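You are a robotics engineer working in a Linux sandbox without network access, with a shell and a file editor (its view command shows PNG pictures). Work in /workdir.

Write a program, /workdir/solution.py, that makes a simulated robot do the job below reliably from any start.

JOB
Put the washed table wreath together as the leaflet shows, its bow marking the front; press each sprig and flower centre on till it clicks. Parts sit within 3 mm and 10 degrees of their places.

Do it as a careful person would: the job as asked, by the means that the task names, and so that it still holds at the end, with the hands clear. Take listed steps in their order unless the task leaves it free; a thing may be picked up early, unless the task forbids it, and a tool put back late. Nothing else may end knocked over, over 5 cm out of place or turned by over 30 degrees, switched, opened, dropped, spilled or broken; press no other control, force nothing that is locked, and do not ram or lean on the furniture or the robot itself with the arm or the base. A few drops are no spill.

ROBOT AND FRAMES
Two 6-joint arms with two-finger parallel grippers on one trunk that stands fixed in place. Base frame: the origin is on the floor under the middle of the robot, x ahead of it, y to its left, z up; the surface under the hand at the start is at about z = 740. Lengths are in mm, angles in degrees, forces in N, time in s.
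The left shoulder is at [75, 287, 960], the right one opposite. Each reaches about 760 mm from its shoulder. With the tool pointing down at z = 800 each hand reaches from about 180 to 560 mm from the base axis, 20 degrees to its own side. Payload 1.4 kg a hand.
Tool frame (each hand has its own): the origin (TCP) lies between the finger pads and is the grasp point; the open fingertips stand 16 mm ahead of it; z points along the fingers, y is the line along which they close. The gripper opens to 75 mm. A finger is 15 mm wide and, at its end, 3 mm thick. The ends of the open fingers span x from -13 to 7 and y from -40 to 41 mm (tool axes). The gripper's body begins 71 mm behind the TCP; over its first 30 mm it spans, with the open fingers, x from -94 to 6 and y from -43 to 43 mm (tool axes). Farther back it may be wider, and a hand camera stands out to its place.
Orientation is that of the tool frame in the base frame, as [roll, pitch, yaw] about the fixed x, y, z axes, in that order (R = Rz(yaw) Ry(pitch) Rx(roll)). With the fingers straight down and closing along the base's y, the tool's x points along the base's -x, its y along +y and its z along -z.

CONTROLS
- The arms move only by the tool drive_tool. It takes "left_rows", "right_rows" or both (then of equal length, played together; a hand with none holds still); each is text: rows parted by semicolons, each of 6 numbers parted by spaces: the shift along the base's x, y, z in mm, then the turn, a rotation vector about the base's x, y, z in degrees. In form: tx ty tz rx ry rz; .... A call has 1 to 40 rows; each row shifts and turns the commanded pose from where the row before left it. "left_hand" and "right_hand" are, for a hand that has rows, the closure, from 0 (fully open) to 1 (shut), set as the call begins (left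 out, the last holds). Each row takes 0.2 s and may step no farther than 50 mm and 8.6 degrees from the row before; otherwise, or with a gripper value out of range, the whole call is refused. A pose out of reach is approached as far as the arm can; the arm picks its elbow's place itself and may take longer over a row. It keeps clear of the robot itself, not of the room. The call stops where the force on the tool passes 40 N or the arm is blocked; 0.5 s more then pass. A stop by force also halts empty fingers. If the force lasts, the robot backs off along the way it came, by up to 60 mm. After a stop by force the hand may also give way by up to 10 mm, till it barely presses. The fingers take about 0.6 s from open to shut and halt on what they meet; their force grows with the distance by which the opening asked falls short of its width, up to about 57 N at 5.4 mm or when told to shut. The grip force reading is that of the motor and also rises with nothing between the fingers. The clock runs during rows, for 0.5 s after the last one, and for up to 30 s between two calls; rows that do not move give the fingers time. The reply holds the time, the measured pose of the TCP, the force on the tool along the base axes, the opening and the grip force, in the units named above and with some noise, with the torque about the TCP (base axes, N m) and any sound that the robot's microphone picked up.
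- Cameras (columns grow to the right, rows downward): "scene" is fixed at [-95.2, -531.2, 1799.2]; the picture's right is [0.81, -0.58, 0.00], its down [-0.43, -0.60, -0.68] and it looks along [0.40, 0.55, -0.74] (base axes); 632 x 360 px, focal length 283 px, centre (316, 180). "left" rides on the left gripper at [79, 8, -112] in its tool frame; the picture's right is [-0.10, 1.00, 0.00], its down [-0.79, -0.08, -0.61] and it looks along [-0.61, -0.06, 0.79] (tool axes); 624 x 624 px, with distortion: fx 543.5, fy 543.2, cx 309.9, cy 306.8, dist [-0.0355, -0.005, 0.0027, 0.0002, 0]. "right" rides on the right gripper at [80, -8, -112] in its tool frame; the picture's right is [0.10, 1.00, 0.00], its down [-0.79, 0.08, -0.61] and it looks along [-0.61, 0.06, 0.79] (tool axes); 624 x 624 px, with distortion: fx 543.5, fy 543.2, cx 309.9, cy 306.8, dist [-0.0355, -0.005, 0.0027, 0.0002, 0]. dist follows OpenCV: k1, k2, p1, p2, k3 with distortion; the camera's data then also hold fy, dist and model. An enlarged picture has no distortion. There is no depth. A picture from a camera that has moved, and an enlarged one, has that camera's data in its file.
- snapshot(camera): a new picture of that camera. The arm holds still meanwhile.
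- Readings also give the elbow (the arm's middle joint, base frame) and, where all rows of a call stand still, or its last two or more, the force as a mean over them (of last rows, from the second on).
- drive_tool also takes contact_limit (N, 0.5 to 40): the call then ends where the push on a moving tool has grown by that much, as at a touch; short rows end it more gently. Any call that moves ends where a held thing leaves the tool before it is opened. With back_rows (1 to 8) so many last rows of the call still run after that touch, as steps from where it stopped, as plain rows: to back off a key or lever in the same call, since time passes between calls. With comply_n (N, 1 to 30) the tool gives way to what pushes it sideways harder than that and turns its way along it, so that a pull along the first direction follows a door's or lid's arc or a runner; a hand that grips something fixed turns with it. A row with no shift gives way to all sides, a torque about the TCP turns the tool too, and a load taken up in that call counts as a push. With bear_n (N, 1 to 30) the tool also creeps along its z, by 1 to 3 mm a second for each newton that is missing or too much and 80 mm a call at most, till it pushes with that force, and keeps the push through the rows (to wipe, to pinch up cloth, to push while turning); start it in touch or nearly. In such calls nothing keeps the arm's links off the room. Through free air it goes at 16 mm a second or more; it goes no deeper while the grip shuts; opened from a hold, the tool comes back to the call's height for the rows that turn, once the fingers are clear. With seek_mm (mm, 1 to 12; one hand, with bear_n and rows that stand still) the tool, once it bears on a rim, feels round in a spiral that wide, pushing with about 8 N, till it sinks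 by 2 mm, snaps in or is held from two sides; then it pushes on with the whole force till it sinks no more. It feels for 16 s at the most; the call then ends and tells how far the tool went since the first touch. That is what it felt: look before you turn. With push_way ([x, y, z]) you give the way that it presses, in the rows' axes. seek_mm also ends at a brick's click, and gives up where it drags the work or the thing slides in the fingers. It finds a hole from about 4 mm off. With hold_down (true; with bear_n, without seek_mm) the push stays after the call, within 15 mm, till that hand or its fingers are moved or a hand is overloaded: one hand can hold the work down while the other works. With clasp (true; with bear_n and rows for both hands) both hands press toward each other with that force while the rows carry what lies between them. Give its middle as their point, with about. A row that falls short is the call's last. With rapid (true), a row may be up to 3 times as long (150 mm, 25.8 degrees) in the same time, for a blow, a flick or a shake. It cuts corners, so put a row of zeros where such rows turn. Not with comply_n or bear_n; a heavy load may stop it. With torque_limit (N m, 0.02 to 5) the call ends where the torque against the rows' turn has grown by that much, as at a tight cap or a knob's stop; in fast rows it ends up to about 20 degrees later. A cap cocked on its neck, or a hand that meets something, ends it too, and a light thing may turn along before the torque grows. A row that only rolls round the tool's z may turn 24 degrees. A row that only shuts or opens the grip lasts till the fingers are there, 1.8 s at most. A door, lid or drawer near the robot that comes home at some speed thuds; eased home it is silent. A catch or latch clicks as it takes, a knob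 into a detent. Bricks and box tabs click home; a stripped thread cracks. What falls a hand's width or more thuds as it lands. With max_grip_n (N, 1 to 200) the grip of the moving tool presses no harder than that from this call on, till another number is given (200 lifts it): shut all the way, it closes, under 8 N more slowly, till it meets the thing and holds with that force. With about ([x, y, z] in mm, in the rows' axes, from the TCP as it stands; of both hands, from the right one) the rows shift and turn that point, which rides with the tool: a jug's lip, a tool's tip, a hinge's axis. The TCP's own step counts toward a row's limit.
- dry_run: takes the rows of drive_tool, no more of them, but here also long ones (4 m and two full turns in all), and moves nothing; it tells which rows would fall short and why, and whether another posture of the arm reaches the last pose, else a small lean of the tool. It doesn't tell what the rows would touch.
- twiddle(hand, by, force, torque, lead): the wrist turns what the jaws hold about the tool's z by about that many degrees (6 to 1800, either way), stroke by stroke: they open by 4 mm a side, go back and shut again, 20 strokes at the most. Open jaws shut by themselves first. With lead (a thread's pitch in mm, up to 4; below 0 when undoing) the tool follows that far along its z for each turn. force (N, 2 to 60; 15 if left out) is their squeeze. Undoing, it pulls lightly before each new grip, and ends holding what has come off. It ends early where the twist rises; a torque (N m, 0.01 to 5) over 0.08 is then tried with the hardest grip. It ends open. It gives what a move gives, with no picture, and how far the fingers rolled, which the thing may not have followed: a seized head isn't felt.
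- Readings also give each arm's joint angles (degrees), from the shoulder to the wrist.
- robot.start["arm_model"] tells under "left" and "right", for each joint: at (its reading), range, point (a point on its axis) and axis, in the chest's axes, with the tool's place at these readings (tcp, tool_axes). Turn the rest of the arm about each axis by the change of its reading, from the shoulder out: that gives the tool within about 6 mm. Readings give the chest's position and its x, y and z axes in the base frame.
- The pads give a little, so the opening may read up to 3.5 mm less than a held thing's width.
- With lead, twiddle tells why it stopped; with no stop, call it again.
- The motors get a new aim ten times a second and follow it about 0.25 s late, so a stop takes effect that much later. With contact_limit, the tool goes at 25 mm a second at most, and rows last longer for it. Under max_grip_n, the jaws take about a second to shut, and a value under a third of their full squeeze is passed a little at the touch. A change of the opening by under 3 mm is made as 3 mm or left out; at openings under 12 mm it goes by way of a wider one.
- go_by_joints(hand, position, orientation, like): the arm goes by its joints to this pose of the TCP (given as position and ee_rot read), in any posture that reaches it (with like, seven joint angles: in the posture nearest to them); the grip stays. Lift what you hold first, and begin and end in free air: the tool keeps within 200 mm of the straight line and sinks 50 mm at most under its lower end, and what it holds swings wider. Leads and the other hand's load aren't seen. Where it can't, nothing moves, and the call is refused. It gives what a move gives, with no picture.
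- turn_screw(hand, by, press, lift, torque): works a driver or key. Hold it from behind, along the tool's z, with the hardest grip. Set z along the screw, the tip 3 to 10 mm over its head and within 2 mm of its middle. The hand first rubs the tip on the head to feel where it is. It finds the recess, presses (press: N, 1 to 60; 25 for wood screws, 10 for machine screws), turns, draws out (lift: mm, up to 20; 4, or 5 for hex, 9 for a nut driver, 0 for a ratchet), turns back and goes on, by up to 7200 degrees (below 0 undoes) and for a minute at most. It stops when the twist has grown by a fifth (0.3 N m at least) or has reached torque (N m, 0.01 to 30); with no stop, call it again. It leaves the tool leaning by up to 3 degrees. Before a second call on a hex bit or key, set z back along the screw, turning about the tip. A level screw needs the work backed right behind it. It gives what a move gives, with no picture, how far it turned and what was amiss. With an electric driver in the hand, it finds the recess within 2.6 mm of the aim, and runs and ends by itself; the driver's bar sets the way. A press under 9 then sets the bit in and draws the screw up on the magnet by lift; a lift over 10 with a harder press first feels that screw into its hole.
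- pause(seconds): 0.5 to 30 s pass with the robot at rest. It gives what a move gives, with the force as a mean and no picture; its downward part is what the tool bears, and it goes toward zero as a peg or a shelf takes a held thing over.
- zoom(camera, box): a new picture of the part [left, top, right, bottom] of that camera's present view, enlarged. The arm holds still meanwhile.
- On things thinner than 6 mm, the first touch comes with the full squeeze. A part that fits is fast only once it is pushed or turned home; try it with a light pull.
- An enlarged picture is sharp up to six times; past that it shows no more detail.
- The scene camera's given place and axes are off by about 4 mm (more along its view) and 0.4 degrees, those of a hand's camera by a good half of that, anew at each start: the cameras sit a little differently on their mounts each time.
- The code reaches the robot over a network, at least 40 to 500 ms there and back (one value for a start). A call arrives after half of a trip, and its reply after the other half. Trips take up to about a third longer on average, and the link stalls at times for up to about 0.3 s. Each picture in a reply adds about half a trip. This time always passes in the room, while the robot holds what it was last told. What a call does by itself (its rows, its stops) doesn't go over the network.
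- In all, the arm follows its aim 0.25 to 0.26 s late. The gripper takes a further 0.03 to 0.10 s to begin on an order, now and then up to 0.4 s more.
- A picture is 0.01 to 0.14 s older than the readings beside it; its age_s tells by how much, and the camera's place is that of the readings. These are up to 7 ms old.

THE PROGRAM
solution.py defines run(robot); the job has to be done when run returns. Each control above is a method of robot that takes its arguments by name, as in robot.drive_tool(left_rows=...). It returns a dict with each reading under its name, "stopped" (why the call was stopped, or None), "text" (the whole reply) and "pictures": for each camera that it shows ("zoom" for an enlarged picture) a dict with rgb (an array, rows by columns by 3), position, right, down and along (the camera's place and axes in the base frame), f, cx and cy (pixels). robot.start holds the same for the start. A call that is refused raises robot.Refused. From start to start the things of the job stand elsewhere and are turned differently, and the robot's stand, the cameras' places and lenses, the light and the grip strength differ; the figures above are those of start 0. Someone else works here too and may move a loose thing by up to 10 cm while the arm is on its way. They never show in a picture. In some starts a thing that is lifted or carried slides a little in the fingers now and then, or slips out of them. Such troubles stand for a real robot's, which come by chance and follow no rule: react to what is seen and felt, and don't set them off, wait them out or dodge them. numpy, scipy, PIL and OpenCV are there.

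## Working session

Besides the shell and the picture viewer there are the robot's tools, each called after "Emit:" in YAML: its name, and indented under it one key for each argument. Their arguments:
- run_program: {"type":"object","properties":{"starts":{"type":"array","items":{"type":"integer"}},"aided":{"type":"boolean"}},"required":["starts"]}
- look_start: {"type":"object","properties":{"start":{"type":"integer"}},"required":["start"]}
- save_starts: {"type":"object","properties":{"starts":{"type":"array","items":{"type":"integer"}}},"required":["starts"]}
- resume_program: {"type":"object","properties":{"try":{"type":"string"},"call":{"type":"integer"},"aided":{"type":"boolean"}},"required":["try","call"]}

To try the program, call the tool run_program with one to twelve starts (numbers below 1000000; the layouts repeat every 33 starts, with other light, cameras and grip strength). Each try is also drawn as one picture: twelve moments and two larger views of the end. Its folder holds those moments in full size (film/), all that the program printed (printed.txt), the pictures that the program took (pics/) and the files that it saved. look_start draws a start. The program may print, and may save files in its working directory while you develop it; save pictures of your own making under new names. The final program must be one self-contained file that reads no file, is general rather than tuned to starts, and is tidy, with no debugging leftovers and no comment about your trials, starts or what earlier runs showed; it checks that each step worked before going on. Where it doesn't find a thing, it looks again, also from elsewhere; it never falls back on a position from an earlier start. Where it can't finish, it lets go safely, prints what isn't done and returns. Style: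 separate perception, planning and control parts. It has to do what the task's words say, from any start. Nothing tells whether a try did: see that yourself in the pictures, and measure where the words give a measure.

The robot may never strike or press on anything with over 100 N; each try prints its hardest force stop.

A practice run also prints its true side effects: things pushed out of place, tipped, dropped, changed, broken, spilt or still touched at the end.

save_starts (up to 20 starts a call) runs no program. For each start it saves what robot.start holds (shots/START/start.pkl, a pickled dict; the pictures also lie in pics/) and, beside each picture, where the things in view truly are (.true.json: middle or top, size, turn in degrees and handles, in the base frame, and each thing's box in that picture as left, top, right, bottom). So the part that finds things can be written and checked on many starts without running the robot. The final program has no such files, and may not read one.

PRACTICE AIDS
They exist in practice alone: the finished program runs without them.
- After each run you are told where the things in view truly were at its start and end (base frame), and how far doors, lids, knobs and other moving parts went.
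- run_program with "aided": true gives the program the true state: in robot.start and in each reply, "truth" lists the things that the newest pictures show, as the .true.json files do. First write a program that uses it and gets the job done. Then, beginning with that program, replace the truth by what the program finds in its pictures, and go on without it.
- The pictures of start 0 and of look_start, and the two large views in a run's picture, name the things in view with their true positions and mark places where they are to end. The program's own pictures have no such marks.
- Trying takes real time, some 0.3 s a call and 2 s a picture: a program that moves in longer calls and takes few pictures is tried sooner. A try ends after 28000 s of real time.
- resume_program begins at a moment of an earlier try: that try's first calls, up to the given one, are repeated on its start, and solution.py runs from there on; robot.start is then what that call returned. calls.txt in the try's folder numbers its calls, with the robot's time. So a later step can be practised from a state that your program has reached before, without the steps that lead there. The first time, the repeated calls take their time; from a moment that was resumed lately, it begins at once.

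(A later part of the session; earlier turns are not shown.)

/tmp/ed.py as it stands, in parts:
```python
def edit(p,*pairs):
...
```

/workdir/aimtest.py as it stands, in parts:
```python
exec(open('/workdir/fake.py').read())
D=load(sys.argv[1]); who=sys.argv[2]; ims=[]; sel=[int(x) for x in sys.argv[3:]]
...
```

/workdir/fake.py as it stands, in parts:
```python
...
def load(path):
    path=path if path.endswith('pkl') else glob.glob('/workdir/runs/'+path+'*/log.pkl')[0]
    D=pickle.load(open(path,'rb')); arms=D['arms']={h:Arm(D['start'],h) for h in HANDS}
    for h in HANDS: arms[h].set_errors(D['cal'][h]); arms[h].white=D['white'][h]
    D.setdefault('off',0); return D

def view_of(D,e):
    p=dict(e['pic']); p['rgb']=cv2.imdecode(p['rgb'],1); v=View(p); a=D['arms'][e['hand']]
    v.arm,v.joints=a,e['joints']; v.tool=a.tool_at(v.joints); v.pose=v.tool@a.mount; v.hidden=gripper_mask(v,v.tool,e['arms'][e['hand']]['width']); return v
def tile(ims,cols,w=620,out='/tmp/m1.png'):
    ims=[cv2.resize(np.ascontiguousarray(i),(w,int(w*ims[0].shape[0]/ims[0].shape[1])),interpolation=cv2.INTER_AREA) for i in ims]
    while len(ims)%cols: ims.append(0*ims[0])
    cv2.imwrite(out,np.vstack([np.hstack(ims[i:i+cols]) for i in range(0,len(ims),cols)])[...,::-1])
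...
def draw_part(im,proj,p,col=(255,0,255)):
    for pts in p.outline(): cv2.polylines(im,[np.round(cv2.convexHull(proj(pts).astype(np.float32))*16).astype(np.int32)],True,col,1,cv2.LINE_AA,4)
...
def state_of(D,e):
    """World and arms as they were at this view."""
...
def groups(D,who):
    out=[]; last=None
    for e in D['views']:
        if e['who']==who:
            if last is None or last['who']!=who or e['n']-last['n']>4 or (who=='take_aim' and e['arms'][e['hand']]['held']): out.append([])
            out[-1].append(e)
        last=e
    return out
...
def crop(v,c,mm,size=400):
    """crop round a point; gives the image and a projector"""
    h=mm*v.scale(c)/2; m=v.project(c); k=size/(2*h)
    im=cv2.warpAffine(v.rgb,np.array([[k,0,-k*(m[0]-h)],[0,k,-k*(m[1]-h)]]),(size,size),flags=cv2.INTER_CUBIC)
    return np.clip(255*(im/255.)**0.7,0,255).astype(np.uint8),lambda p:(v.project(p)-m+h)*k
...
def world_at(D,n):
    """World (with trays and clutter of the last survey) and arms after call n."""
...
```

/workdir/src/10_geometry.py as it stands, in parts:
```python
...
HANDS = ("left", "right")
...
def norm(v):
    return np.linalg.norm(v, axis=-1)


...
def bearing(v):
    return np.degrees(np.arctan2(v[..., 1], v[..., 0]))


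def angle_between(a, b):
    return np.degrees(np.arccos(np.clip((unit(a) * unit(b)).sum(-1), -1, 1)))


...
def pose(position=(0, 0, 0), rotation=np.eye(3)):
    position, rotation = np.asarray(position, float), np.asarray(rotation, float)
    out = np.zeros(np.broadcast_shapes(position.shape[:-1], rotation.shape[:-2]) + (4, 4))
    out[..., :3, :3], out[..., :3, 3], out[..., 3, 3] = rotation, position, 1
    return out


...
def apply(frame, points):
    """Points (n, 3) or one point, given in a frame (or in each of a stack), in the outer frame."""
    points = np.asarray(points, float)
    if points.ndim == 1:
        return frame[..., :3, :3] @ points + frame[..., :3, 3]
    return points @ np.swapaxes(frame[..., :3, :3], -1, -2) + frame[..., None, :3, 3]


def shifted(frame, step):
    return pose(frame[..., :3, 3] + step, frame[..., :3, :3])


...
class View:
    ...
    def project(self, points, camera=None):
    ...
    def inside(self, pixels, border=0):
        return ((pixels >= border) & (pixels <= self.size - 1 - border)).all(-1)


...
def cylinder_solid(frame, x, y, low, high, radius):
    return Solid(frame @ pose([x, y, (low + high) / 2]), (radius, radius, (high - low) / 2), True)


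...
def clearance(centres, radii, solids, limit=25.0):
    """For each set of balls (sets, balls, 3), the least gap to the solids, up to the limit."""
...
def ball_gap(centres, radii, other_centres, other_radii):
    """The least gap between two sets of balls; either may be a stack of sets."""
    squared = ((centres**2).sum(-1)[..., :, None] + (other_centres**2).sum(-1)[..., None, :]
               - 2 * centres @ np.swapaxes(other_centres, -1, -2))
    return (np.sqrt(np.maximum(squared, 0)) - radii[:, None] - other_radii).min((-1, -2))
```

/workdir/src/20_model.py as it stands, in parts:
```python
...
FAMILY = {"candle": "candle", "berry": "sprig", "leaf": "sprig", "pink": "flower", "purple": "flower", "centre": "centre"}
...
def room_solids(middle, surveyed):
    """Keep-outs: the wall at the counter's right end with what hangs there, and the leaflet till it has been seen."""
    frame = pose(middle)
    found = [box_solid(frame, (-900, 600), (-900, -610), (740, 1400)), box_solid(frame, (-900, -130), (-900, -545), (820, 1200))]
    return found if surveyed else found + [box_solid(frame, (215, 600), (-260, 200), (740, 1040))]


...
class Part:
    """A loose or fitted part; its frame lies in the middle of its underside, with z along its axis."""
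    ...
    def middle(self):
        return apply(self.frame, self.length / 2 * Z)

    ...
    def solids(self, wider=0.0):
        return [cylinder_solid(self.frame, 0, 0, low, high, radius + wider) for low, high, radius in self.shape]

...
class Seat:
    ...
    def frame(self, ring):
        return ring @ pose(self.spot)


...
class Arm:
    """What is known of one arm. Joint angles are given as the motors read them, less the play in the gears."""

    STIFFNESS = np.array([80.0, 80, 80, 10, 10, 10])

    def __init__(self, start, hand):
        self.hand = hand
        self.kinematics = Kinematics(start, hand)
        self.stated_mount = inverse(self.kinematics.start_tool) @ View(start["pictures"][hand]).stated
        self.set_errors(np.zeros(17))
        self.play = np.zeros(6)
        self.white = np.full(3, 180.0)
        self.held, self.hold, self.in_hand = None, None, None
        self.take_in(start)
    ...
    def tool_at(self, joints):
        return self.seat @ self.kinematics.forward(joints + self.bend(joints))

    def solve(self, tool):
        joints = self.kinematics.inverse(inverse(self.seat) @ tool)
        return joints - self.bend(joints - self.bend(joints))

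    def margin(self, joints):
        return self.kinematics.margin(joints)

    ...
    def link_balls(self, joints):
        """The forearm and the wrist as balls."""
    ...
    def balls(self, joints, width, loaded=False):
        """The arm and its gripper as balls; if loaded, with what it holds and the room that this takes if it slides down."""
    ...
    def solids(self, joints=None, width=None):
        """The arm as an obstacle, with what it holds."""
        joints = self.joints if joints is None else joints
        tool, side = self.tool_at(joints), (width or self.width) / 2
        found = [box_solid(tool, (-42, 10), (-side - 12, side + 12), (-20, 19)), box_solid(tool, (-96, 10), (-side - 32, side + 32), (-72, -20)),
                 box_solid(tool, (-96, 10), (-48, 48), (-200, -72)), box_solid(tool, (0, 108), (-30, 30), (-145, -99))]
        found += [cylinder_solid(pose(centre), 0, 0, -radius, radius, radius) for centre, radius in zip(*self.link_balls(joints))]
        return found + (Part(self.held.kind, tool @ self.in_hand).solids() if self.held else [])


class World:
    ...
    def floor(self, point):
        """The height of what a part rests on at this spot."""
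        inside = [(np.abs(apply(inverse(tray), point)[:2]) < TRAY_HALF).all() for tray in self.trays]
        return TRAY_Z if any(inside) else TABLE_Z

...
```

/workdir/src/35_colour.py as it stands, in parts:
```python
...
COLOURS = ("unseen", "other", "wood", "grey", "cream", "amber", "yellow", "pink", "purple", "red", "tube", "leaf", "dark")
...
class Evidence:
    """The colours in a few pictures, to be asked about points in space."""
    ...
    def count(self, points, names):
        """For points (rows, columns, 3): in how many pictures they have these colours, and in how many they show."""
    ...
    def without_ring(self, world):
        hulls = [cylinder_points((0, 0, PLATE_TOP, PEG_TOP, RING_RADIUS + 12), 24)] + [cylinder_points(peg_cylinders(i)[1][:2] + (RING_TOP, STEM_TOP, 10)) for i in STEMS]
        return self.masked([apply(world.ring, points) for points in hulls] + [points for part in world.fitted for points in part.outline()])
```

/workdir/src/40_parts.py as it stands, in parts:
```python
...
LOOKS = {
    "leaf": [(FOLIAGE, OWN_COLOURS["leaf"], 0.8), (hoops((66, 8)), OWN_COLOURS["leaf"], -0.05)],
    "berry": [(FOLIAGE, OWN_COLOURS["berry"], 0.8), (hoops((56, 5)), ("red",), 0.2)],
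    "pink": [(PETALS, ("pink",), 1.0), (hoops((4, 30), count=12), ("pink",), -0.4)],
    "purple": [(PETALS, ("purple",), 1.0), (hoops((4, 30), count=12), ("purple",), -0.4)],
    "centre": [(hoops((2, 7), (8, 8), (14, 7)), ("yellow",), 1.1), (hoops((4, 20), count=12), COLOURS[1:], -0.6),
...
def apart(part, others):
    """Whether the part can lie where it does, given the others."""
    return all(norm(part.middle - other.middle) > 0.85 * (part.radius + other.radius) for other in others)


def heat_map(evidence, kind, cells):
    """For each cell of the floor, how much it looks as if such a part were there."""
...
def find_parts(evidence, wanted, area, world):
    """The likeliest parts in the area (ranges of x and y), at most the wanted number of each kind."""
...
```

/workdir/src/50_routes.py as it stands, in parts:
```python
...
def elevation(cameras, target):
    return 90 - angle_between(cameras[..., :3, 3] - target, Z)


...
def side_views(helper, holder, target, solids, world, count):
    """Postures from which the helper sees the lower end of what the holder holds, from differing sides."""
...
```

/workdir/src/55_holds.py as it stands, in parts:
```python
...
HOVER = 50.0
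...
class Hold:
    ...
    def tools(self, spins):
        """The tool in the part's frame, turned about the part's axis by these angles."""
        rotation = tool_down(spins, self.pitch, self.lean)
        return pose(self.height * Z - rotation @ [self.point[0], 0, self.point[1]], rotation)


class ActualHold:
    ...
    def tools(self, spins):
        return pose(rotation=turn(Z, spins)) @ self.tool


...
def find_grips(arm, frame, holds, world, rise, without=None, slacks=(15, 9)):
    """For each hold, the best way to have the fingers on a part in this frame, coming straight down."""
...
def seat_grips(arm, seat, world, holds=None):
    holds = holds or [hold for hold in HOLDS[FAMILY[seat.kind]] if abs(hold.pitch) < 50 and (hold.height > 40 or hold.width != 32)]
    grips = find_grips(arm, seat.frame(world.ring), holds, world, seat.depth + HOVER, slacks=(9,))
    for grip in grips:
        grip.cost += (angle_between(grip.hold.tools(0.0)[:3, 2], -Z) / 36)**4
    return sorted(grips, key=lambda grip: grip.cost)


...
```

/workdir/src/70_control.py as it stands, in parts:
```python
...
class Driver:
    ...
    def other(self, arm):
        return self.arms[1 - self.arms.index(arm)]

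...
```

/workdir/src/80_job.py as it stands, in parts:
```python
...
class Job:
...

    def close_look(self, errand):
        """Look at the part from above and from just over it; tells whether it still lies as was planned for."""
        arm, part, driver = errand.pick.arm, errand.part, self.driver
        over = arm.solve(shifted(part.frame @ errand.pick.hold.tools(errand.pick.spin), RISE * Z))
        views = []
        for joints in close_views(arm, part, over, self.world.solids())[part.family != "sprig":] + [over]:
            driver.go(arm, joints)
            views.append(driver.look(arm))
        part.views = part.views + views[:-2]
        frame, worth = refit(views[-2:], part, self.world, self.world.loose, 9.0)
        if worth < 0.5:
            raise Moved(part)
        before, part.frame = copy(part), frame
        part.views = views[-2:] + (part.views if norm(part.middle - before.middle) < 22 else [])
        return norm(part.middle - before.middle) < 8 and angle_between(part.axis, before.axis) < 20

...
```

```bash
cd /workdir && cat src/40_parts.py; cat /tmp/vs.py
```

```text
# ======================================================================================
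# PERCEPTION: the loose parts, the trays, and what else stands on the table
# ======================================================================================

FOLIAGE = hoops((19, 15), (24, 6), (28, 17), (37, 17), (40, 6), (46, 14), (54, 8))
TUBE = hoops((2, 4.5), (8, 4.5), count=5)
PETALS = hoops((4, 12), (4, 18), (4, 22), count=12)
GROUND = ("wood", "grey", "cream")
OWN_COLOURS = {"leaf": ("leaf", "tube"), "berry": ("dark", "red"), "pink": ("pink",), "purple": ("purple",),
               "centre": ("yellow",), "candle": ("amber", "yellow", "wood")}

# What each part looks like: points in its frame, their colours, and their weight.
LOOKS = {
    "leaf": [(FOLIAGE, OWN_COLOURS["leaf"], 0.8), (hoops((66, 8)), OWN_COLOURS["leaf"], -0.05)],
    "berry": [(FOLIAGE, OWN_COLOURS["berry"], 0.8), (hoops((56, 5)), ("red",), 0.2)],
    "pink": [(PETALS, ("pink",), 1.0), (hoops((4, 30), count=12), ("pink",), -0.4)],
    "purple": [(PETALS, ("purple",), 1.0), (hoops((4, 30), count=12), ("purple",), -0.4)],
    "centre": [(hoops((2, 7), (8, 8), (14, 7)), ("yellow",), 1.1), (hoops((4, 20), count=12), COLOURS[1:], -0.6),
               (hoops((4, 20), count=12), GROUND, 0.6)],
    "candle": [(hoops((96, 2), (101, 2), count=4), OWN_COLOURS["candle"], 0.7), (hoops((90, 17), (90, 22), count=10), ("cream", "grey"), 0.25),
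               (hoops((90, 15), count=10), OWN_COLOURS["candle"], -0.8), (hoops((25, 18), (50, 18), (75, 18)), ("cream",), 0.3)],
}

# How each part can rest: the tilt of its axis, and the height of its middle over the floor.
RESTS = {"sprig": ((0, 30.5), (90, 15.5)), "flower": ((0, 14.0), (0, 4.0)), "centre": ((0, 8.0),), "candle": ((0, 53.5),)}


def resting_frames(family, values):
    """Frames from rows of: the middle's x, y and z, the axis' bearing, and its tilt."""
    rotation = turn(Z, values[..., 3]) @ turn(Y, values[..., 4])
    return pose(values[..., :3] - rotation[..., 2] * SHAPES[family][-1][1] / 2, rotation)


def likeness(evidence, kind, frames):
    """How well a part in each of these frames would explain the pictures (up to about 1)."""
    total = sum(weight * evidence.mean_share(apply(frames, points), names) for points, names, weight in LOOKS[kind])
    if FAMILY[kind] == "sprig":
        total += np.where(frames[:, 2, 2] > 0.7, 0.08, 0.35 * evidence.mean_share(apply(frames, TUBE), ("tube",)))
    return total


def climb(score, start, spread, rounds=7, count=70, lean=False):
    """The values near the start that score best, found by sampling ever more narrowly, or else along the ridge that shows."""
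    rng, best, spread = np.random.default_rng(0), np.array(start, float), np.diag(np.array(spread, float))
    for _ in range(rounds):
        steps = rng.normal(size=(count // 2, len(best))) @ spread
        trials = best + np.vstack([steps, -steps, 0 * best])
        good = trials[np.argsort(score(trials))[-count // 9:]]
        spread = np.linalg.cholesky(0.3 * spread.T @ spread + 0.7 * (good - best).T @ (good - best) / len(good)).T if lean else 0.72 * spread
        best = good.mean(0)
    return best, float(score(best[None])[0])


class SprigMatch:
    """The likeness of a sprig in given frames, made keener: its crown's outline has to take in the
    whole patch of its colours and no ground, and the tube of one that lies has to stick out."""

    SIDES = heading(np.arange(0.0, 360, 15))[:, :2].T
    NECK = np.array([(side * aside, height) for aside, height in ((3.5, 3), (3.5, 9), (10, 9), (10, 12.5), (3, -4)) for side in (-1, 1)])
    UP = 0.15

    def __init__(self, evidence, kind):
        worths = np.array([1.0 if name in OWN_COLOURS[kind] else -0.5 * (name in GROUND) for name in COLOURS], np.float32)
        worths[CODE["tube"]] = 0.2
        self.evidence, self.kind = evidence, kind
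        self.sums = [np.cumsum(cv2.GaussianBlur(worths[labels], (0, 0), 1.5), 1) for labels in evidence.labels]

    def covered(self, view, sums, frames):
        """The worth of all that lies within the crown's outline, in square millimetres."""
        pixels = view.project(apply(frames, CROWN)).astype(np.float32)
        corners = np.take_along_axis(pixels, (pixels @ self.SIDES).argmax(1)[..., None], 1)
        steps = np.repeat((np.roll(corners, -1, 1) - corners) / 4, 4, 1)
        at = corners[:, :1] + np.cumsum(steps, 1) - steps / 2
        rises = steps[..., 1] * ((at[..., 1] > 0) & (at[..., 1] < len(sums) - 1))
        return (cv2.remap(sums, at, None, cv2.INTER_LINEAR, borderMode=cv2.BORDER_REPLICATE) * rises).sum(1) / view.scale(frames[0, :3, 3])**2

    def neck(self, frames):
        """How much the lower end looks like a bare tube, in the pictures that show it from the side:
        the first four points of the neck are green, and the others are clear of the sprig."""
        total, weights, axes = 0.0, 0.1, frames[:, None, :3, 2]
        for index, view in enumerate(self.evidence.views):
            across = np.cross(axes, unit(frames[:, None, :3, 3] - view.eye))
            pixels = view.project(frames[:, None, :3, 3] + self.NECK[:, :1] * unit(across) + self.NECK[:, 1:] * axes).astype(np.float32)
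            green, own, seen = (cv2.remap(self.evidence.mask(index, names), pixels, None, cv2.INTER_LINEAR)
                                for names in (OWN_COLOURS["leaf"], OWN_COLOURS[self.kind], COLOURS[1:]))
            weight = norm(across[:, 0])**6 * seen.mean(1)
            total, weights = total + weight * (green[:, :4].mean(1) * (1 - own[:, 4:].mean(1)))**4, weights + weight
        return total / weights

    def __call__(self, frames):
        crown = sum(self.covered(view, sums, frames) for view, sums in zip(self.evidence.views, self.sums)) / max(len(self.sums), 1)
        return likeness(self.evidence, self.kind, frames) + crown / 3200 + np.where(frames[:, 2, 2] > 0.7, self.UP, 0.7 * self.neck(frames))


def fit_rests(match, family, near, floor, reach):
    """For the ways in which such a part can rest: frames near this spot that match best, and how well."""
    found, steps = [], np.linspace(-reach, reach, 5)
    for tilt, height in RESTS[family]:
        def score(values):
            strain = ((values[:, 2] - floor - height) / 2.5)**2 + ((values[:, 4] - tilt) / 5)**2
            return match(resting_frames(family, values)) - 0.01 * strain
        starts = []
        for yaws in np.arange(0, 360, 20).reshape(6, 3) if tilt else [[0]]:
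            trials = np.stack(grid(near[0] + steps, near[1] + steps, [floor + height], yaws, [tilt]), 1)
            worths = score(trials)
            starts.append((worths.max(), trials[worths.argmax()]))
        for _, start in sorted(starts, key=lambda pair: -pair[0])[:4]:
            values, worth = climb(score, start, (4, 4, 2, 10 * bool(tilt), 3 * bool(tilt)))
            found.append((resting_frames(family, values), worth))
    return found


def refit(views, part, world, others, reach):
    """The part's frame as the pictures have it, and its likeness; its neighbours are left out of them.
    How it rests is judged by its earlier pictures too."""
    near = [other for other in others + world.fitted if other is not part and norm(other.middle - part.middle) < 120]
    present, earlier = (Evidence(pictures).without(near) for pictures in (views, part.views))
    match, recall = (SprigMatch(evidence, part.kind) if part.family == "sprig" else partial(likeness, evidence, part.kind) for evidence in (present, earlier))
    fits = fit_rests(match, part.family, part.middle, world.floor(part.middle), reach)
    frame, _ = max(fits, key=lambda fit: fit[1] + 0.7 * recall(fit[0][None])[0])
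    return frame, likeness(present, part.kind, frame[None])[0]


def level_cells(area, cell, height):
    return np.stack(np.meshgrid(np.arange(*area[0], cell), np.arange(*area[1], cell), [height], indexing="ij"), -1)[:, :, 0]


def apart(part, others):
    """Whether the part can lie where it does, given the others."""
    return all(norm(part.middle - other.middle) > 0.85 * (part.radius + other.radius) for other in others)


def heat_map(evidence, kind, cells):
    """For each cell of the floor, how much it looks as if such a part were there."""
    def share(level, names, size):
        return cv2.blur(evidence.share(cells + level * Z, names), (size, size))
    own = OWN_COLOURS[kind]
    if kind == "candle":
        return share(98, own, 2) * share(90, ("cream", "grey"), 13)**2
    if kind == "centre":
        return share(6, own, 4) * share(0, GROUND, 15)
    return share(10, own, 11) if FAMILY[kind] == "flower" else np.maximum(share(14, own, 9), share(40, own, 9))


def find_parts(evidence, wanted, area, world):
    """The likeliest parts in the area (ranges of x and y), at most the wanted number of each kind."""
    cells, found = level_cells(area, 3.0, TRAY_Z), []
    in_reach = np.hypot(cells[..., 0] - SHOULDER[0], np.abs(cells[..., 1]) - SHOULDER[1]) < REACH
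    for kind, count in wanted.items():
        heat, fits, radius = heat_map(evidence, kind, cells) * in_reach, [], SHAPES[FAMILY[kind]][-1][2]
        while count and heat.max() > 0.25 and len(fits) < 2 * count + 5:
            near = cells[np.unravel_index(heat.argmax(), heat.shape)]
            rests = fit_rests(partial(likeness, evidence, kind), FAMILY[kind], near, world.floor(near), 18.0 if FAMILY[kind] == "sprig" else 6.0)
            frame, worth = max(rests, key=lambda fit: fit[1])
            part = Part(kind, frame)
            heat[(norm((cells - near)[..., :2]) < radius + 6) | (norm((cells - part.middle)[..., :2]) < radius + 12)] = 0
            sightings = evidence.count(apply(frame[None], LOOKS[kind][0][0]), COLOURS[1:])[1].mean()
            fits += [(worth * min(1, (sightings + 1) / 3), part)] if worth > 0.5 else []
        kept = []
        for _, part in sorted(fits, key=lambda pair: -pair[0]):
            if len(kept) < count and apart(part, kept + world.fitted + world.loose):
                kept.append(part)
        found += kept
        if kind == "candle":
            evidence = evidence.without(kept)
    for part in found + [part for part in found if part.family == "sprig"]:
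        views = [view for view in evidence.views if view.inside(view.project(part.middle))]
        part.frame, part.views = refit(views, part, world, found + world.loose, 16.0 if part.family == "sprig" else 2.0)[0], views
    return found


def find_wreath(evidence, world):
    """The ring after it has been moved, by its pale plate, its bow, its pegs and what is on it; None if it isn't seen."""
    pale, filled = ("grey", "cream"), [seat for step in world.steps for seat in step if seat.filled]
    rounds = ((hoops((PLATE_TOP, 48), (PLATE_TOP, 60), (PLATE_TOP, 114), count=24), 1.0),
              (hoops((RING_TOP, 80), (RING_TOP, 96), (TABLE_Z, 130), count=24), -1.0))
    pegs = np.array([(x, y, level) for x, y, low, high, _ in world.bare_pegs() for level in np.arange(low + 2, high, 4)] or [RING_TOP * Z])

    def frames(values):
        return pose(values[:, :3], turn(Z, values[:, 3]))

    def plate(values):
        return sum(weight * evidence.mean_share(apply(frames(values), points), pale) for points, weight in rounds)

    def score(values):
        rings = frames(values)
        parts = sum(likeness(evidence, seat.kind, seat.frame(rings)) for seat in filled) / max(len(filled), 4)
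        return (plate(values) + parts + evidence.mean_share(apply(rings, BOW), ("red",)) / 2
                + evidence.mean_share(apply(rings, pegs), ("leaf", "tube", "dark")) / 2 + rings[:, :3, 0] @ world.ring[:3, 0] / 20)
    steps = np.arange(-120, 121, 5.0)
    trials = np.stack(grid(world.ring[0, 3] + steps, world.ring[1, 3] + steps, [0], [0]), 1)
    trials = trials[plate(trials).argmax()] + np.stack(grid((-4, 0, 4), (-4, 0, 4), [0], np.arange(0, 360, 2.5)), 1)
    values, worth = climb(score, trials[score(trials).argmax()], (3, 3, 0, 2))
    return frames(values[None])[0] if worth > 0.8 else None


def looks_empty(views, seat, world):
    """Whether the pictures show the place of the seat's part, and no such part there."""
    points, names, _ = LOOKS[seat.kind][0]
    hits, seen = Evidence(views).count(apply(seat.frame(world.ring)[None], points), names)
    return seen.mean() > 0.3 and hits.sum() < 0.25 * seen.sum()


def rectangle(half, step=12.0):
    """Points along a rectangle's sides, without its corners."""
    x, y = (np.arange(-size + 18, size - 17, step) for size in half)
    return np.array([(a, side * half[1], 0) for a in x for side in (-1, 1)] + [(side * half[0], b, 0) for b in y for side in (-1, 1)])


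def find_tray(evidence, area):
    """The frame of the grey tray in the area, with x along it and away from the robot; None if there is none."""
    def score(values, band):
        frames = pose(values[:, :3], turn(Z, values[:, 3]))
        inner, outer = apply(frames, rectangle(TRAY_HALF - band)), apply(frames, rectangle(TRAY_HALF + band))
        return evidence.mean_share(inner, ("grey", "cream")) - evidence.mean_share(outer, ("grey", "cream")) / 2 + evidence.mean_share(outer, ("wood",)) / 2

    cells = level_cells(area, 6.0, RIM_TOP)
    grey = evidence.share(cells, ("grey", "cream")) - evidence.share(cells, ("wood",))
    trials = []
    for yaw in np.arange(0, 180, 4):
        kernel = np.zeros((71, 71), np.float32)
        for band in (-9, 9):
            spots = np.round(rectangle(TRAY_HALF + band, 5.0) @ turn(Z, yaw).T / 6).astype(int) + 35
            kernel[spots[:, 0], spots[:, 1]] = -np.sign(band)
        fit = cv2.filter2D(grey, -1, kernel / np.abs(kernel).sum(), borderType=cv2.BORDER_CONSTANT)
        trials.append((fit.max(), np.r_[cells[np.unravel_index(fit.argmax(), fit.shape)], yaw]))
    values = climb(lambda v: score(v, 5.0), max(trials, key=lambda pair: pair[0])[1], (5, 5, 3, 2), 5)[0]
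    values, worth = climb(lambda v: score(v, 2.0), values, (2, 2, 2, 0.7), 5)
    return pose(values[:3] * [1, 1, 0], turn(Z, (values[3] + 90) % 180 - 90)) if worth > 0.55 else None


def find_clutter(evidence, area, world):
    """Where the table is bare, and columns for all that stands on it and is not known."""
    cell = 10.0
    cells = level_cells(area, cell, TABLE_Z)
    wood, seen = evidence.count(cells, ("wood",))
    flat = cells.reshape(-1, 3)
    known = np.min([solid.distance(flat) for solid in world.floors()[1:] + world.fixtures() + world.part_solids()], 0).reshape(wood.shape) < 30
    foreign = (seen > 0.5) & (wood < 0.25 * seen) & (wood < 0.9) & ~known & (cells[..., 0] > world.ring[0, 3] - 100)
    foreign = cv2.morphologyEx(foreign.astype(np.uint8), cv2.MORPH_OPEN, np.ones((3, 3), np.uint8), borderType=cv2.BORDER_REPLICATE) > 0
    heights = np.zeros(wood.shape)
    for level in np.arange(0.0, 270, 30):
        foreign &= evidence.count(cells + level * Z, ("wood",))[0] < 0.9
        heights[foreign] = level + 30
    columns = []
    for i, j in np.ndindex(len(cells) // 2, cells.shape[1] // 2):
        height = heights[2 * i:2 * i + 2, 2 * j:2 * j + 2].max()
        if height:
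            columns.append(Solid(pose(cells[2 * i, 2 * j] + [5, 5, height / 2]), (10, 10, height / 2)))
    return flat[((wood > 0.8 * seen) & (seen > 0.9)).ravel()], columns
import sys;sys.path.insert(0,'/workdir')
from fake import *
D=load(sys.argv[1]); a,b=int(sys.argv[2]),int(sys.argv[3]); w=int(sys.argv[4]) if len(sys.argv)>4 else 400
ims=[]
for e in D['views']:
    if a<=e['n']<=b:
        im=cv2.resize(view_of(D,e).rgb,(w,w),interpolation=cv2.INTER_AREA); im=np.clip(255*(im/255.)**0.75,0,255).astype(np.uint8); cv2.putText(im,f"{e['n']} {e['hand']} {e['who']}",(4,14),0,0.45,(255,0,0)); ims.append(im)
tile(ims,min(len(ims),1240//w),w)
```

```bash
cd /workdir && cat > /tmp/ff.py <<'E'
exec(open('/workdir/fake.py').read())
D=load('022_start49'); ims=[]; c=np.array([447,392,765.])
for e in D['views']:
    if e['who'] in('survey','close_look') and e['hand']=='left' and (e['n']<70 or 132<=e['n']<=150):
        v=view_of(D,e)
        if not v.inside(v.project(c)): continue
        im,pr=crop(v,c,170,300); im=np.ascontiguousarray(im)
        nxt=[x for x in D['views'] if x['n']>max(e['n'],70)][0]
        for k,f in nxt['loose']:
            if k in('berry','leaf'): draw_part(im,pr,Part(k,f),(255,0,255) if k=='berry' else (0,200,255))
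        cv2.putText(im,str(e['n']),(4,14),0,.5,(255,0,0)); ims.append(im)
tile(ims[:16],4,300)
E
python3 /tmp/ff.py
```

```text
(no output)
```

View /tmp/m1.png

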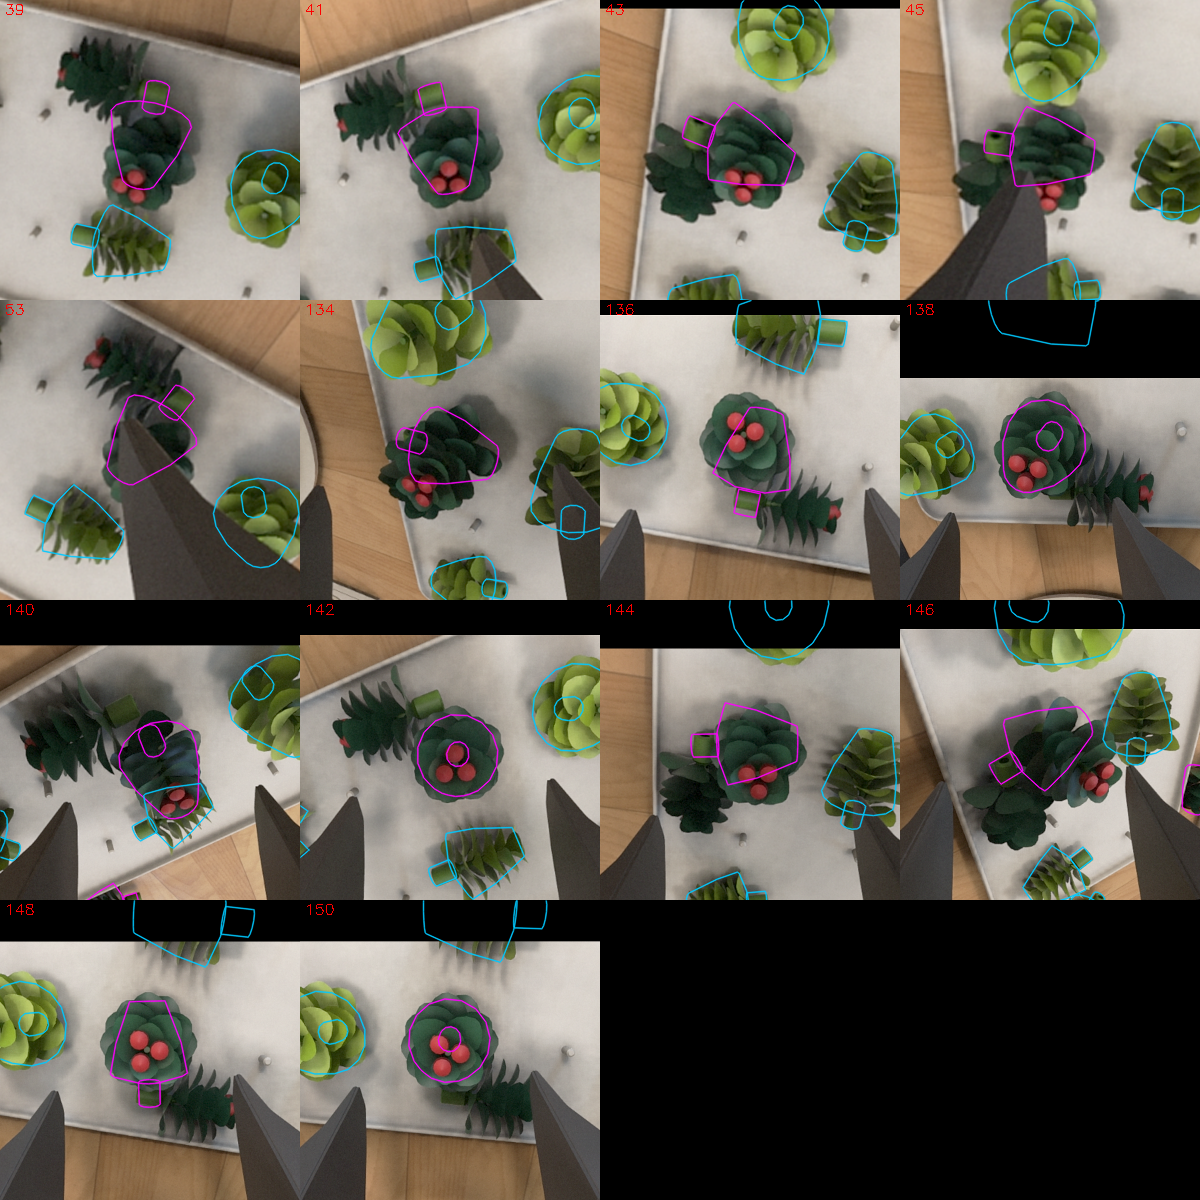

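```bash
cd /workdir && cat /tmp/sv.py; cat src/35_colour.py | sed -n 30,100p
```

```text
import sys;sys.path.insert(0,'/workdir')
from fake import *
for f in sorted(glob.glob('/workdir/runs/'+sys.argv[1]+'*/log.pkl')):
    D=load(f); name=f.split('/')[-2]; V=D['views']; k=[i for i,e in enumerate(V) if e['who']=='close_look'][0]
    sv=[e for e in V[:k] if e['who']=='survey']; W=world_at(D,V[k]['n']-1); old=[Part(*p) for p in V[k]['loose']]; W.loose=[]; x,y,_=W.middle
    t=time.time(); new=find_parts(Evidence([view_of(D,e) for e in sv]).without_ring(W),W.wanted(),((x-200,x+400),(y-580,y+580)),W); out=[]; E=[]
    for p in new:
        if p.family!='sprig': continue
        T=true_of(D,sv,p.middle-D['off']); o=min(old,key=lambda q:norm(q.middle-p.middle)); d=p.middle-D['off']-T['centre']; E.append(norm(d[:2]))
        if p.upright!=(T['tilt']<45) or o.upright!=(T['tilt']<45) or angle_between(p.axis,o.axis)>25 or norm(d[:2])>9: out.append((p.kind,'true',T['tilt'],'new',p.upright,'old',o.upright,round(angle_between(p.axis,o.axis)),d))
    print(name,len(new),round(time.time()-t),round(np.mean(E),1),*out,flush=True)
        "cream": (red > -0.03) & (red < 0.17) & (blue <= -0.07) & (blue > -0.5) & (light > -1.5),
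        "amber": (red > 0.1) & (red < 0.5) & (blue < -0.42),
        "wood": (red > 0.1) & (red < 0.45) & (np.abs(blue + 1.35 * red) < 0.11 + 0.1 * red) & (light > -1.6),
        "yellow": (red > 0.1) & (red < 0.5) & (blue < -0.55 - 0.7 * red),
        "red": (red > 0.55) & (blue > -0.22),
        "pink": (red > 0.3) & (blue > 0.24 * red + 0.02),
        "purple": (blue > 0.3) & (blue > 1.3 * red) & (red > 0),
        "dark": ((red < -0.27) & (light < -0.8)) | ((red < -0.12) & (light < -2.0)) | shaded,
        "leaf": (red < -0.1 - 0.13 * (blue + 0.4)) & (red < 0.05) & (blue < -0.36) & (blue < 0.95 * red - 0.05) & ~shaded,
        "tube": (red < -0.16 + 0.21 * blue) & (blue < 0.95 * red - 0.05) & (blue > -1.15) & (light > -1.7),
    }
    labels = np.full(red.shape, CODE["other"], np.uint8)
    for name, passed in tests.items():
        labels[passed] = CODE[name]
    tube = (labels == CODE["tube"]).astype(np.uint8)
    speck = cv2.getStructuringElement(cv2.MORPH_ELLIPSE, (2 * int(view.focal[0] / 200) + 1,) * 2)
    labels[tube > cv2.morphologyEx(tube, cv2.MORPH_OPEN, speck)] = CODE["leaf"]
    labels[view.hidden] = CODE["unseen"]
    return labels


class Evidence:
    """The colours in a few pictures, to be asked about points in space."""

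    def __init__(self, views, blur=1.2):
        self.views, self.blur = views, blur
        self.labels = [view.labels for view in views]
        self.masks = {}

    def mask(self, index, names):
        if (index, names) not in self.masks:
            found = np.array([name in names for name in COLOURS], np.float32)[self.labels[index]]
            self.masks[index, names] = cv2.GaussianBlur(found, (0, 0), self.blur * self.views[index].focal[0] / 300)
        return self.masks[index, names]

    def count(self, points, names):
        """For points (rows, columns, 3): in how many pictures they have these colours, and in how many they show."""
        hits, seen = np.zeros((2,) + points.shape[:-1], np.float32)
        for index, view in enumerate(self.views):
            pixels = view.project(points).astype(np.float32)
            hits += cv2.remap(self.mask(index, names), pixels, None, cv2.INTER_LINEAR)
            seen += cv2.remap(self.mask(index, COLOURS[1:]), pixels, None, cv2.INTER_LINEAR)
        return hits, seen

    def share(self, points, names):
        hits, seen = self.count(points, names)
        return hits / (seen + 0.15)

    def mean_share(self, points, names):
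        hits, seen = self.count(points, names)
        return hits.mean(1) / (seen.mean(1) + 0.12)

    def masked(self, hulls):
        """The same evidence, with what the hulls of these point sets cover counted as unseen."""
        rest = copy(self)
        rest.labels = [np.where(fill_hulls(view, hulls), CODE["unseen"], labels) for view, labels in zip(self.views, self.labels)]
        rest.masks = {}
        return rest

    def without(self, parts):
        return self.masked([points for part in parts for points in part.outline()])

    def without_ring(self, world):
        hulls = [cylinder_points((0, 0, PLATE_TOP, PEG_TOP, RING_RADIUS + 12), 24)] + [cylinder_points(peg_cylinders(i)[1][:2] + (RING_TOP, STEM_TOP, 10)) for i in STEMS]
        return self.masked([apply(world.ring, points) for points in hulls] + [points for part in world.fitted for points in part.outline()])
```

```bash
cd /workdir && cat > /tmp/cand.py <<'E'
exec(open('/workdir/fake.py').read())
D=load('022_start49'); V=D['views']; k=[i for i,e in enumerate(V) if e['who']=='close_look'][0]
sv=[e for e in V[:k] if e['who']=='survey']; W=world_at(D,V[k]['n']-1); W.loose=[]; x,y,_=W.middle
ev=Evidence([view_of(D,e) for e in sv]).without_ring(W)
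_f=fit_rests
def fit_rests(m,fam,near,fl,reach):
    r=_f(m,fam,near,fl,reach)
    if fam=='sprig' and norm(near[:2]-[460,380])<70:
        print('near',near,reach,[(Part('berry',f).middle.round().tolist(),round(bearing(f[:3,2])) if f[2,2]<.7 else 'up',round(w,2)) for f,w in sorted(r,key=lambda q:-q[1])[:4]])
    return r
for p in find_parts(ev,Counter(berry=4),((x-200,x+400),(y-580,y+580)),W): print(p.middle,p.upright)
E
python3 /tmp/cand.py
```

```text
near [448.9 394.  744. ] 18.0 [([452.0, 387.0, 761.0], 87, 1.03), ([452.0, 387.0, 761.0], 90, 1.02), ([446.0, 396.0, 775.0], 'up', 0.96), ([444.0, 392.0, 761.0], 62, 0.76)]
near [481.9 361.  744. ] 18.0 [([454.0, 387.0, 760.0], 83, 1.01), ([477.0, 360.0, 761.0], -2, 0.9), ([477.0, 361.0, 760.0], -2, 0.9), ([476.0, 359.0, 773.0], 'up', 0.6)]
near [427.9 403.  744. ] 18.0 [([452.0, 387.0, 761.0], 87, 1.03), ([452.0, 387.0, 761.0], 87, 1.03), ([446.0, 396.0, 775.0], 'up', 0.96), ([446.0, 399.0, 761.0], -24, 0.76)]
near [448.9 418.  744. ] 18.0 [([446.0, 396.0, 775.0], 'up', 0.96), ([446.0, 399.0, 761.0], -24, 0.76), ([446.0, 399.0, 761.0], -23, 0.76), ([455.0, 399.0, 760.0], -151, 0.71)]
near [457.9 358.  744. ] 18.0 [([452.0, 387.0, 761.0], 87, 1.03), ([452.0, 387.0, 760.0], 89, 1.02), ([477.0, 361.0, 760.0], -2, 0.9), ([478.0, 361.0, 760.0], -2, 0.9)]
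near [472.9 409.  744. ] 18.0 [([452.0, 387.0, 761.0], 87, 1.03), ([452.0, 387.0, 761.0], 88, 1.03), ([446.0, 396.0, 775.0], 'up', 0.96), ([454.0, 398.0, 760.0], -161, 0.71)]
near [452.3 387.2 761.1] 16.0 [([450.0, 386.0, 761.0], 89, 1.54), ([446.0, 396.0, 775.0], 'up', 1.49), ([453.0, 396.0, 761.0], -180, 1.09), ([450.0, 401.0, 761.0], -104, 1.08)]
near [446.1 395.8 775. ] 16.0 [([451.0, 386.0, 761.0], 88, 1.54), ([446.0, 396.0, 775.0], 'up', 1.49), ([454.0, 396.0, 761.0], -179, 1.09), ([450.0, 401.0, 761.0], -104, 1.08)]
[450.9 385.6 760.8] False
[590.9 481.  774.9] True
[564.9 569.  755.4] False
```

```bash
cd /workdir && cp -r src old/src_022 && python3 - <<'E'
exec(open('/tmp/ed.py').read())
edit('src/40_parts.py',
('''    """Whether the part can lie where it does, given the others."""
    return all(norm(part.middle - other.middle) > 0.85 * (part.radius + other.radius) for other in others)
''','''    """Whether the part can lie where it does, given the others."""
    return all(norm(part.middle - other.middle) > 0.85 * (part.radius + other.radius)
               and norm(part.frame[:3, 3] - other.frame[:3, 3]) > 11 for other in others)


def likeliest(worths, count, present):
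    """Of the guessed parts with their worths: at most so many that can lie there together, and are worth the most."""
    guesses = [part for part in sorted(worths, key=worths.get, reverse=True) if apart(part, present)]

    def completed(chosen):
        for part in guesses:
            chosen += [part] if len(chosen) < count and apart(part, chosen) else []
        return chosen
    return max((completed([part]) for part in guesses), key=lambda chosen: sum(worths[part]**3 for part in chosen), default=[])
'''),
(('''        heat, fits, radius = heat_map''','''        found += kept
'''),'''        heat, family, worths, peaks = heat_map(evidence, kind, cells) * in_reach, FAMILY[kind], {}, 0
        while count and heat.max() > 0.25 and peaks < 2 * count + 5:
            near = cells[np.unravel_index(heat.argmax(), heat.shape)]
            fits = fit_rests(partial(likeness, evidence, kind), family, near, world.floor(near), 18.0 if family == "sprig" else 6.0)
            fits = [(Part(kind, frame), worth) for frame, worth in sorted(fits, key=lambda fit: -fit[1])]
            best, peaks = fits[0][0], peaks + (fits[0][1] > 0.5)
            heat[(norm((cells - near)[..., :2]) < best.radius + 6) | (norm((cells - best.middle)[..., :2]) < best.radius + 12)] = 0
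            for part, worth in (fit for fit in fits if fit[1] > 0.5):
                sightings = evidence.count(apply(part.frame[None], LOOKS[kind][0][0]), COLOURS[1:])[1].mean()
                worths[part] = worth * min(1, (sightings + 1) / 3)
        kept = likeliest(worths, count, world.fitted + world.loose)
        found += kept
'''))
E
sed -n '/^def find_parts/,/^def find_wreath/p' src/40_parts.py; cat /tmp/ed.py; (python3 /tmp/sv.py 022 > /tmp/sv22.txt 2>&1 &) ; python3 /tmp/sv.py 021 | cut -c1-200; sleep 20; cut -c1-200 /tmp/sv22.txt
```

```text
def find_parts(evidence, wanted, area, world):
    """The likeliest parts in the area (ranges of x and y), at most the wanted number of each kind."""
    cells, found = level_cells(area, 3.0, TRAY_Z), []
    in_reach = np.hypot(cells[..., 0] - SHOULDER[0], np.abs(cells[..., 1]) - SHOULDER[1]) < REACH
    for kind, count in wanted.items():
        heat, family, worths, peaks = heat_map(evidence, kind, cells) * in_reach, FAMILY[kind], {}, 0
        while count and heat.max() > 0.25 and peaks < 2 * count + 5:
            near = cells[np.unravel_index(heat.argmax(), heat.shape)]
            fits = fit_rests(partial(likeness, evidence, kind), family, near, world.floor(near), 18.0 if family == "sprig" else 6.0)
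            fits = [(Part(kind, frame), worth) for frame, worth in sorted(fits, key=lambda fit: -fit[1])]
            best, peaks = fits[0][0], peaks + (fits[0][1] > 0.5)
            heat[(norm((cells - near)[..., :2]) < best.radius + 6) | (norm((cells - best.middle)[..., :2]) < best.radius + 12)] = 0
            for part, worth in (fit for fit in fits if fit[1] > 0.5):
                sightings = evidence.count(apply(part.frame[None], LOOKS[kind][0][0]), COLOURS[1:])[1].mean()
                worths[part] = worth * min(1, (sightings + 1) / 3)
        kept = likeliest(worths, count, world.fitted + world.loose)
        found += kept
        found += kept
        if kind == "candle":
            evidence = evidence.without(kept)
    for part in found + [part for part in found if part.family == "sprig"]:
        views = [view for view in evidence.views if view.inside(view.project(part.middle))]
        part.frame, part.views = refit(views, part, world, found + world.loose, 16.0 if part.family == "sprig" else 2.0)[0], views
    return found


def find_wreath(evidence, world):
def edit(p,*pairs):
    p='/workdir/'+p; s=open(p).read()
    for a,b in pairs:
        if isinstance(a,tuple):
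            i=s.index(a[0]); j=s.index(a[1],i) if a[1] else len(s); s=s[:i]+b+s[j:]
        else:
            assert s.count(a)==1,(p,a,s.count(a)); s=s.replace(a,b)
    open(p,'w').write(s)
021_start12 34 19 0.9
021_start13 34 18 2.5
021_start14 34 17 2.2
021_start15 34 18 1.7
021_start16 34 17 2.5
021_start17 34 18 3.9
021_start18 34 18 4.0
021_start19 34 19 3.7
021_start20 34 18 1.6
021_start21 34 19 1.2
021_start22 34 18 1.8
021_start69 34 18 3.7
022_start12 34 18 0.9
022_start13 34 18 2.6
022_start14 34 18 2.0
022_start48 34 20 1.4
022_start49 34 17 2.1 ('berry', 'true', 0, 'new', np.True_, 'old', np.False_, 90, array([-2.8,  0.1,  0.8])) ('berry', 'true', 90, 'new', np.False_, 'old', np.False_, 90, array([-0.9, -0.1, -0.1])) ('
022_start50 34 16 3.9
022_start51 34 19 4.2
022_start52 34 17 11.8 ('leaf', 'true', 90, 'new', np.True_, 'old', np.True_, 0, array([-65. ,  23.6,  15.6])) ('leaf', 'true', 90, 'new', np.True_, 'old', np.True_, 0, array([-65. ,  23.6,  15.6]))
022_start53 34 17 1.4
022_start54 34 19 1.6
022_start55 34 18 9.5 ('leaf', 'true', 90, 'new', np.False_, 'old', np.False_, 0, array([-43.2,  44.5,   0.9])) ('leaf', 'true', 90, 'new', np.False_, 'old', np.False_, 0, array([-43.2,  44.5,   0.9])
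022_start69 34 19 4.1 ('leaf', 'true', 90, 'new', np.True_, 'old', np.True_, 0, array([-3.4, -6.2, 13.4])) ('leaf', 'true', 90, 'new', np.True_, 'old', np.True_, 0, array([-3.4, -6.2, 13.4]))
```

```bash
cd /workdir && python3 - <<'E'
exec(open('/tmp/ed.py').read())
edit('src/40_parts.py',('''        found += kept
        found += kept
''','''        found += kept
'''))
E
cat > /tmp/pg.py <<'E'
exec(open('/workdir/fake.py').read())
for s,n,kind in ((53,676,'purple'),(69,566,'pink')):
    D=load(f'022_start{s}'); W=world_at(D,n+4); a=D['arms']['right']
    for seat in W.steps[3]:
        if seat.filled or seat.kind!=kind: continue
        print(s,seat.frame(W.ring)[:2,3])
        for h in HANDS:
            a=D['arms'][h]; out=[]
            for g in seat_grips(a,seat,W)[:6]:
                j=a.solve(shifted(seat.frame(W.ring)@g.hold.tools(g.spin),np.array([0,10,25,65])[:,None]*Z))
                gp=[min(clearance(*a.balls(j,w),so,12.).min() for w in (48,57)) for so in W.groups()]
                out.append(f"h{g.hold.height:.0f}p{g.hold.pitch} c{g.cost:.0f} m{a.margin(j).min():.0f} f{gp[1]:.1f}")
            print('  ',h,*out,sep=' | ')
E
python3 /tmp/pg.py; grep -h "^ERRAND" runs/02[012]*/notes.txt | awk '{k=$4; c=$NF; if (c!="STAGE") {sub("c","",c); n[k" "int(c/3)*3]++}} END {for (x in n) print x, n[x]}' | sort -k1,1 -k2,2n | tr '\n' ';'
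```

```text
53 [516.7  66.8]
   | left | h-0p20 c3 m29 f11.6 | h-0p30 c4 m52 f8.9 | h3p20 c5 m30 f5.6 | h0p38 c6 m65 f12.0 | h3p30 c6 m51 f9.6 | h4p38 c8 m65 f12.0
   | right | h0p45 c18 m3 f4.0 | h4p38 c24 m14 f-0.6
69 [439.5 248. ]
   | left | h-2p0 c3 m17 f10.6 | h-1p10 c3 m32 f12.0 | h-0p20 c3 m46 f8.4 | h2p10 c5 m31 f12.0 | h2p0 c5 m16 f12.0 | h-0p30 c5 m55 f11.9
   | right | h0p45 c14 m6 f4.0 | h4p45 c16 m5 f6.2
berry 3 169;berry 6 2;candle 3 37;centre 6 1;centre 9 99;centre 12 22;centre 15 6;centre 18 2;centre 21 1;leaf 3 147;leaf 6 10;leaf 9 1;pink 3 50;pink 6 16;pink 9 4;pink 12 1;purple 3 45;purple 6 16;purple 9 3;purple 15 1;purple 18 1;
```

```bash
cd /workdir && python3 - <<'E'
exec(open('/tmp/ed.py').read())
edit('src/55_holds.py',
('''    grips = find_grips(arm, seat.frame(world.ring), holds, world, seat.depth + HOVER, slacks=(9,))
    for grip in grips:
        grip.cost += (angle_between(grip.hold.tools(0.0)[:3, 2], -Z) / 36)**4
''','''    frame, rise = seat.frame(world.ring), seat.depth + HOVER
    grips = find_grips(arm, frame, holds, world, rise, slacks=(9,))
    for grip in grips:
        tool = frame @ grip.hold.tools(grip.spin)
        margin = arm.margin(arm.solve(np.array([tool, shifted(tool, rise * Z)]))).min()
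        grip.cost += (angle_between(tool[:3, 2], -Z) / 36)**4 + 4 * max(0, 9 - margin)
'''))
edit('src/20_model.py',
('''        """The arm as an obstacle, with what it holds."""''','''        """The arm as an obstacle, with what it holds, and with the berth that the robot itself gives its links."""'''),
('''        found += [cylinder_solid(pose(centre), 0, 0, -radius, radius, radius) for centre, radius in zip(*self.link_balls(joints))]
''','''        centres, radii = self.link_balls(joints)
        found += [cylinder_solid(pose(centre), 0, 0, -radius, radius, radius) for centre, radius in zip(centres, radii + self.BERTH)]
'''),
('''    STIFFNESS = np.array([80.0, 80, 80, 10, 10, 10])
''','''    STIFFNESS = np.array([80.0, 80, 80, 10, 10, 10])
    BERTH = 14.0
'''))
E
cat > /tmp/sd.py <<'E'
exec(open('/workdir/fake.py').read())
for run in sys.argv[1:]:
    D=load(run); R={0:[],14:[]}
    for g in groups(D,'take_aim'):
        e=g[0]; W,arm=state_of(D,e); W.room=room_solids(W.ring[:3,3],True); seat=W.steps[e['seat'][0]][e['seat'][1]]; helper=[a for a in D['arms'].values() if a is not arm][0]
        target=apply(seat.frame(W.ring),seat.depth*Z); low=arm.solve(shifted(arm.tool,-(seat.depth+HOVER)*Z))
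        for b in R:
            Arm.BERTH=b; js=side_views(helper,arm,target,W.solids()+arm.solids(width=75)+arm.solids(low),W,2); m=arm.held.frame[:3,3]
            C=[helper.tool_at(j)@helper.mount for j in js]
            R[b].append((len(js),np.mean([elevation(c,m) for c in C]),np.mean([norm(c[:3,3]-m) for c in C]),min([ball_gap(*helper.balls(j,75),*arm.link_balls(arm.joints)) for j in js],default=0)))
    for b in R: A=np.array(R[b]); print(run,b,np.bincount(A[:,0].astype(int)),np.nanmean(A[:,1:],0),A[:,3].min().round())
E
(python3 /tmp/sd.py 022_start49 022_start69 > /tmp/o1.txt 2>&1 &); python3 /tmp/sd.py 022_start53 022_start13; sleep 3; cat /tmp/o1.txt
```

```text
022_start53 0 [ 0  1 16] [ 18.4 317.   59.5] 29.0
022_start53 14 [ 0  1 16] [ 16.9 315.3  70.3] 42.0
022_start13 0 [ 0  2 15] [ 20.6 318.2  55.5] 24.0
022_start13 14 [ 0  2 15] [ 20.  318.5  61.2] 33.0
022_start49 0 [ 0  1 17] [ 17.7 302.2  56.9] 36.0
022_start49 14 [ 0  1 17] [ 18.  304.3  60.3] 44.0
022_start69 0 [ 0  5 12] [ 16.5 308.5  61.3] 24.0
022_start69 14 [ 0  6 11] [ 15.4 306.5  72. ] 40.0
```

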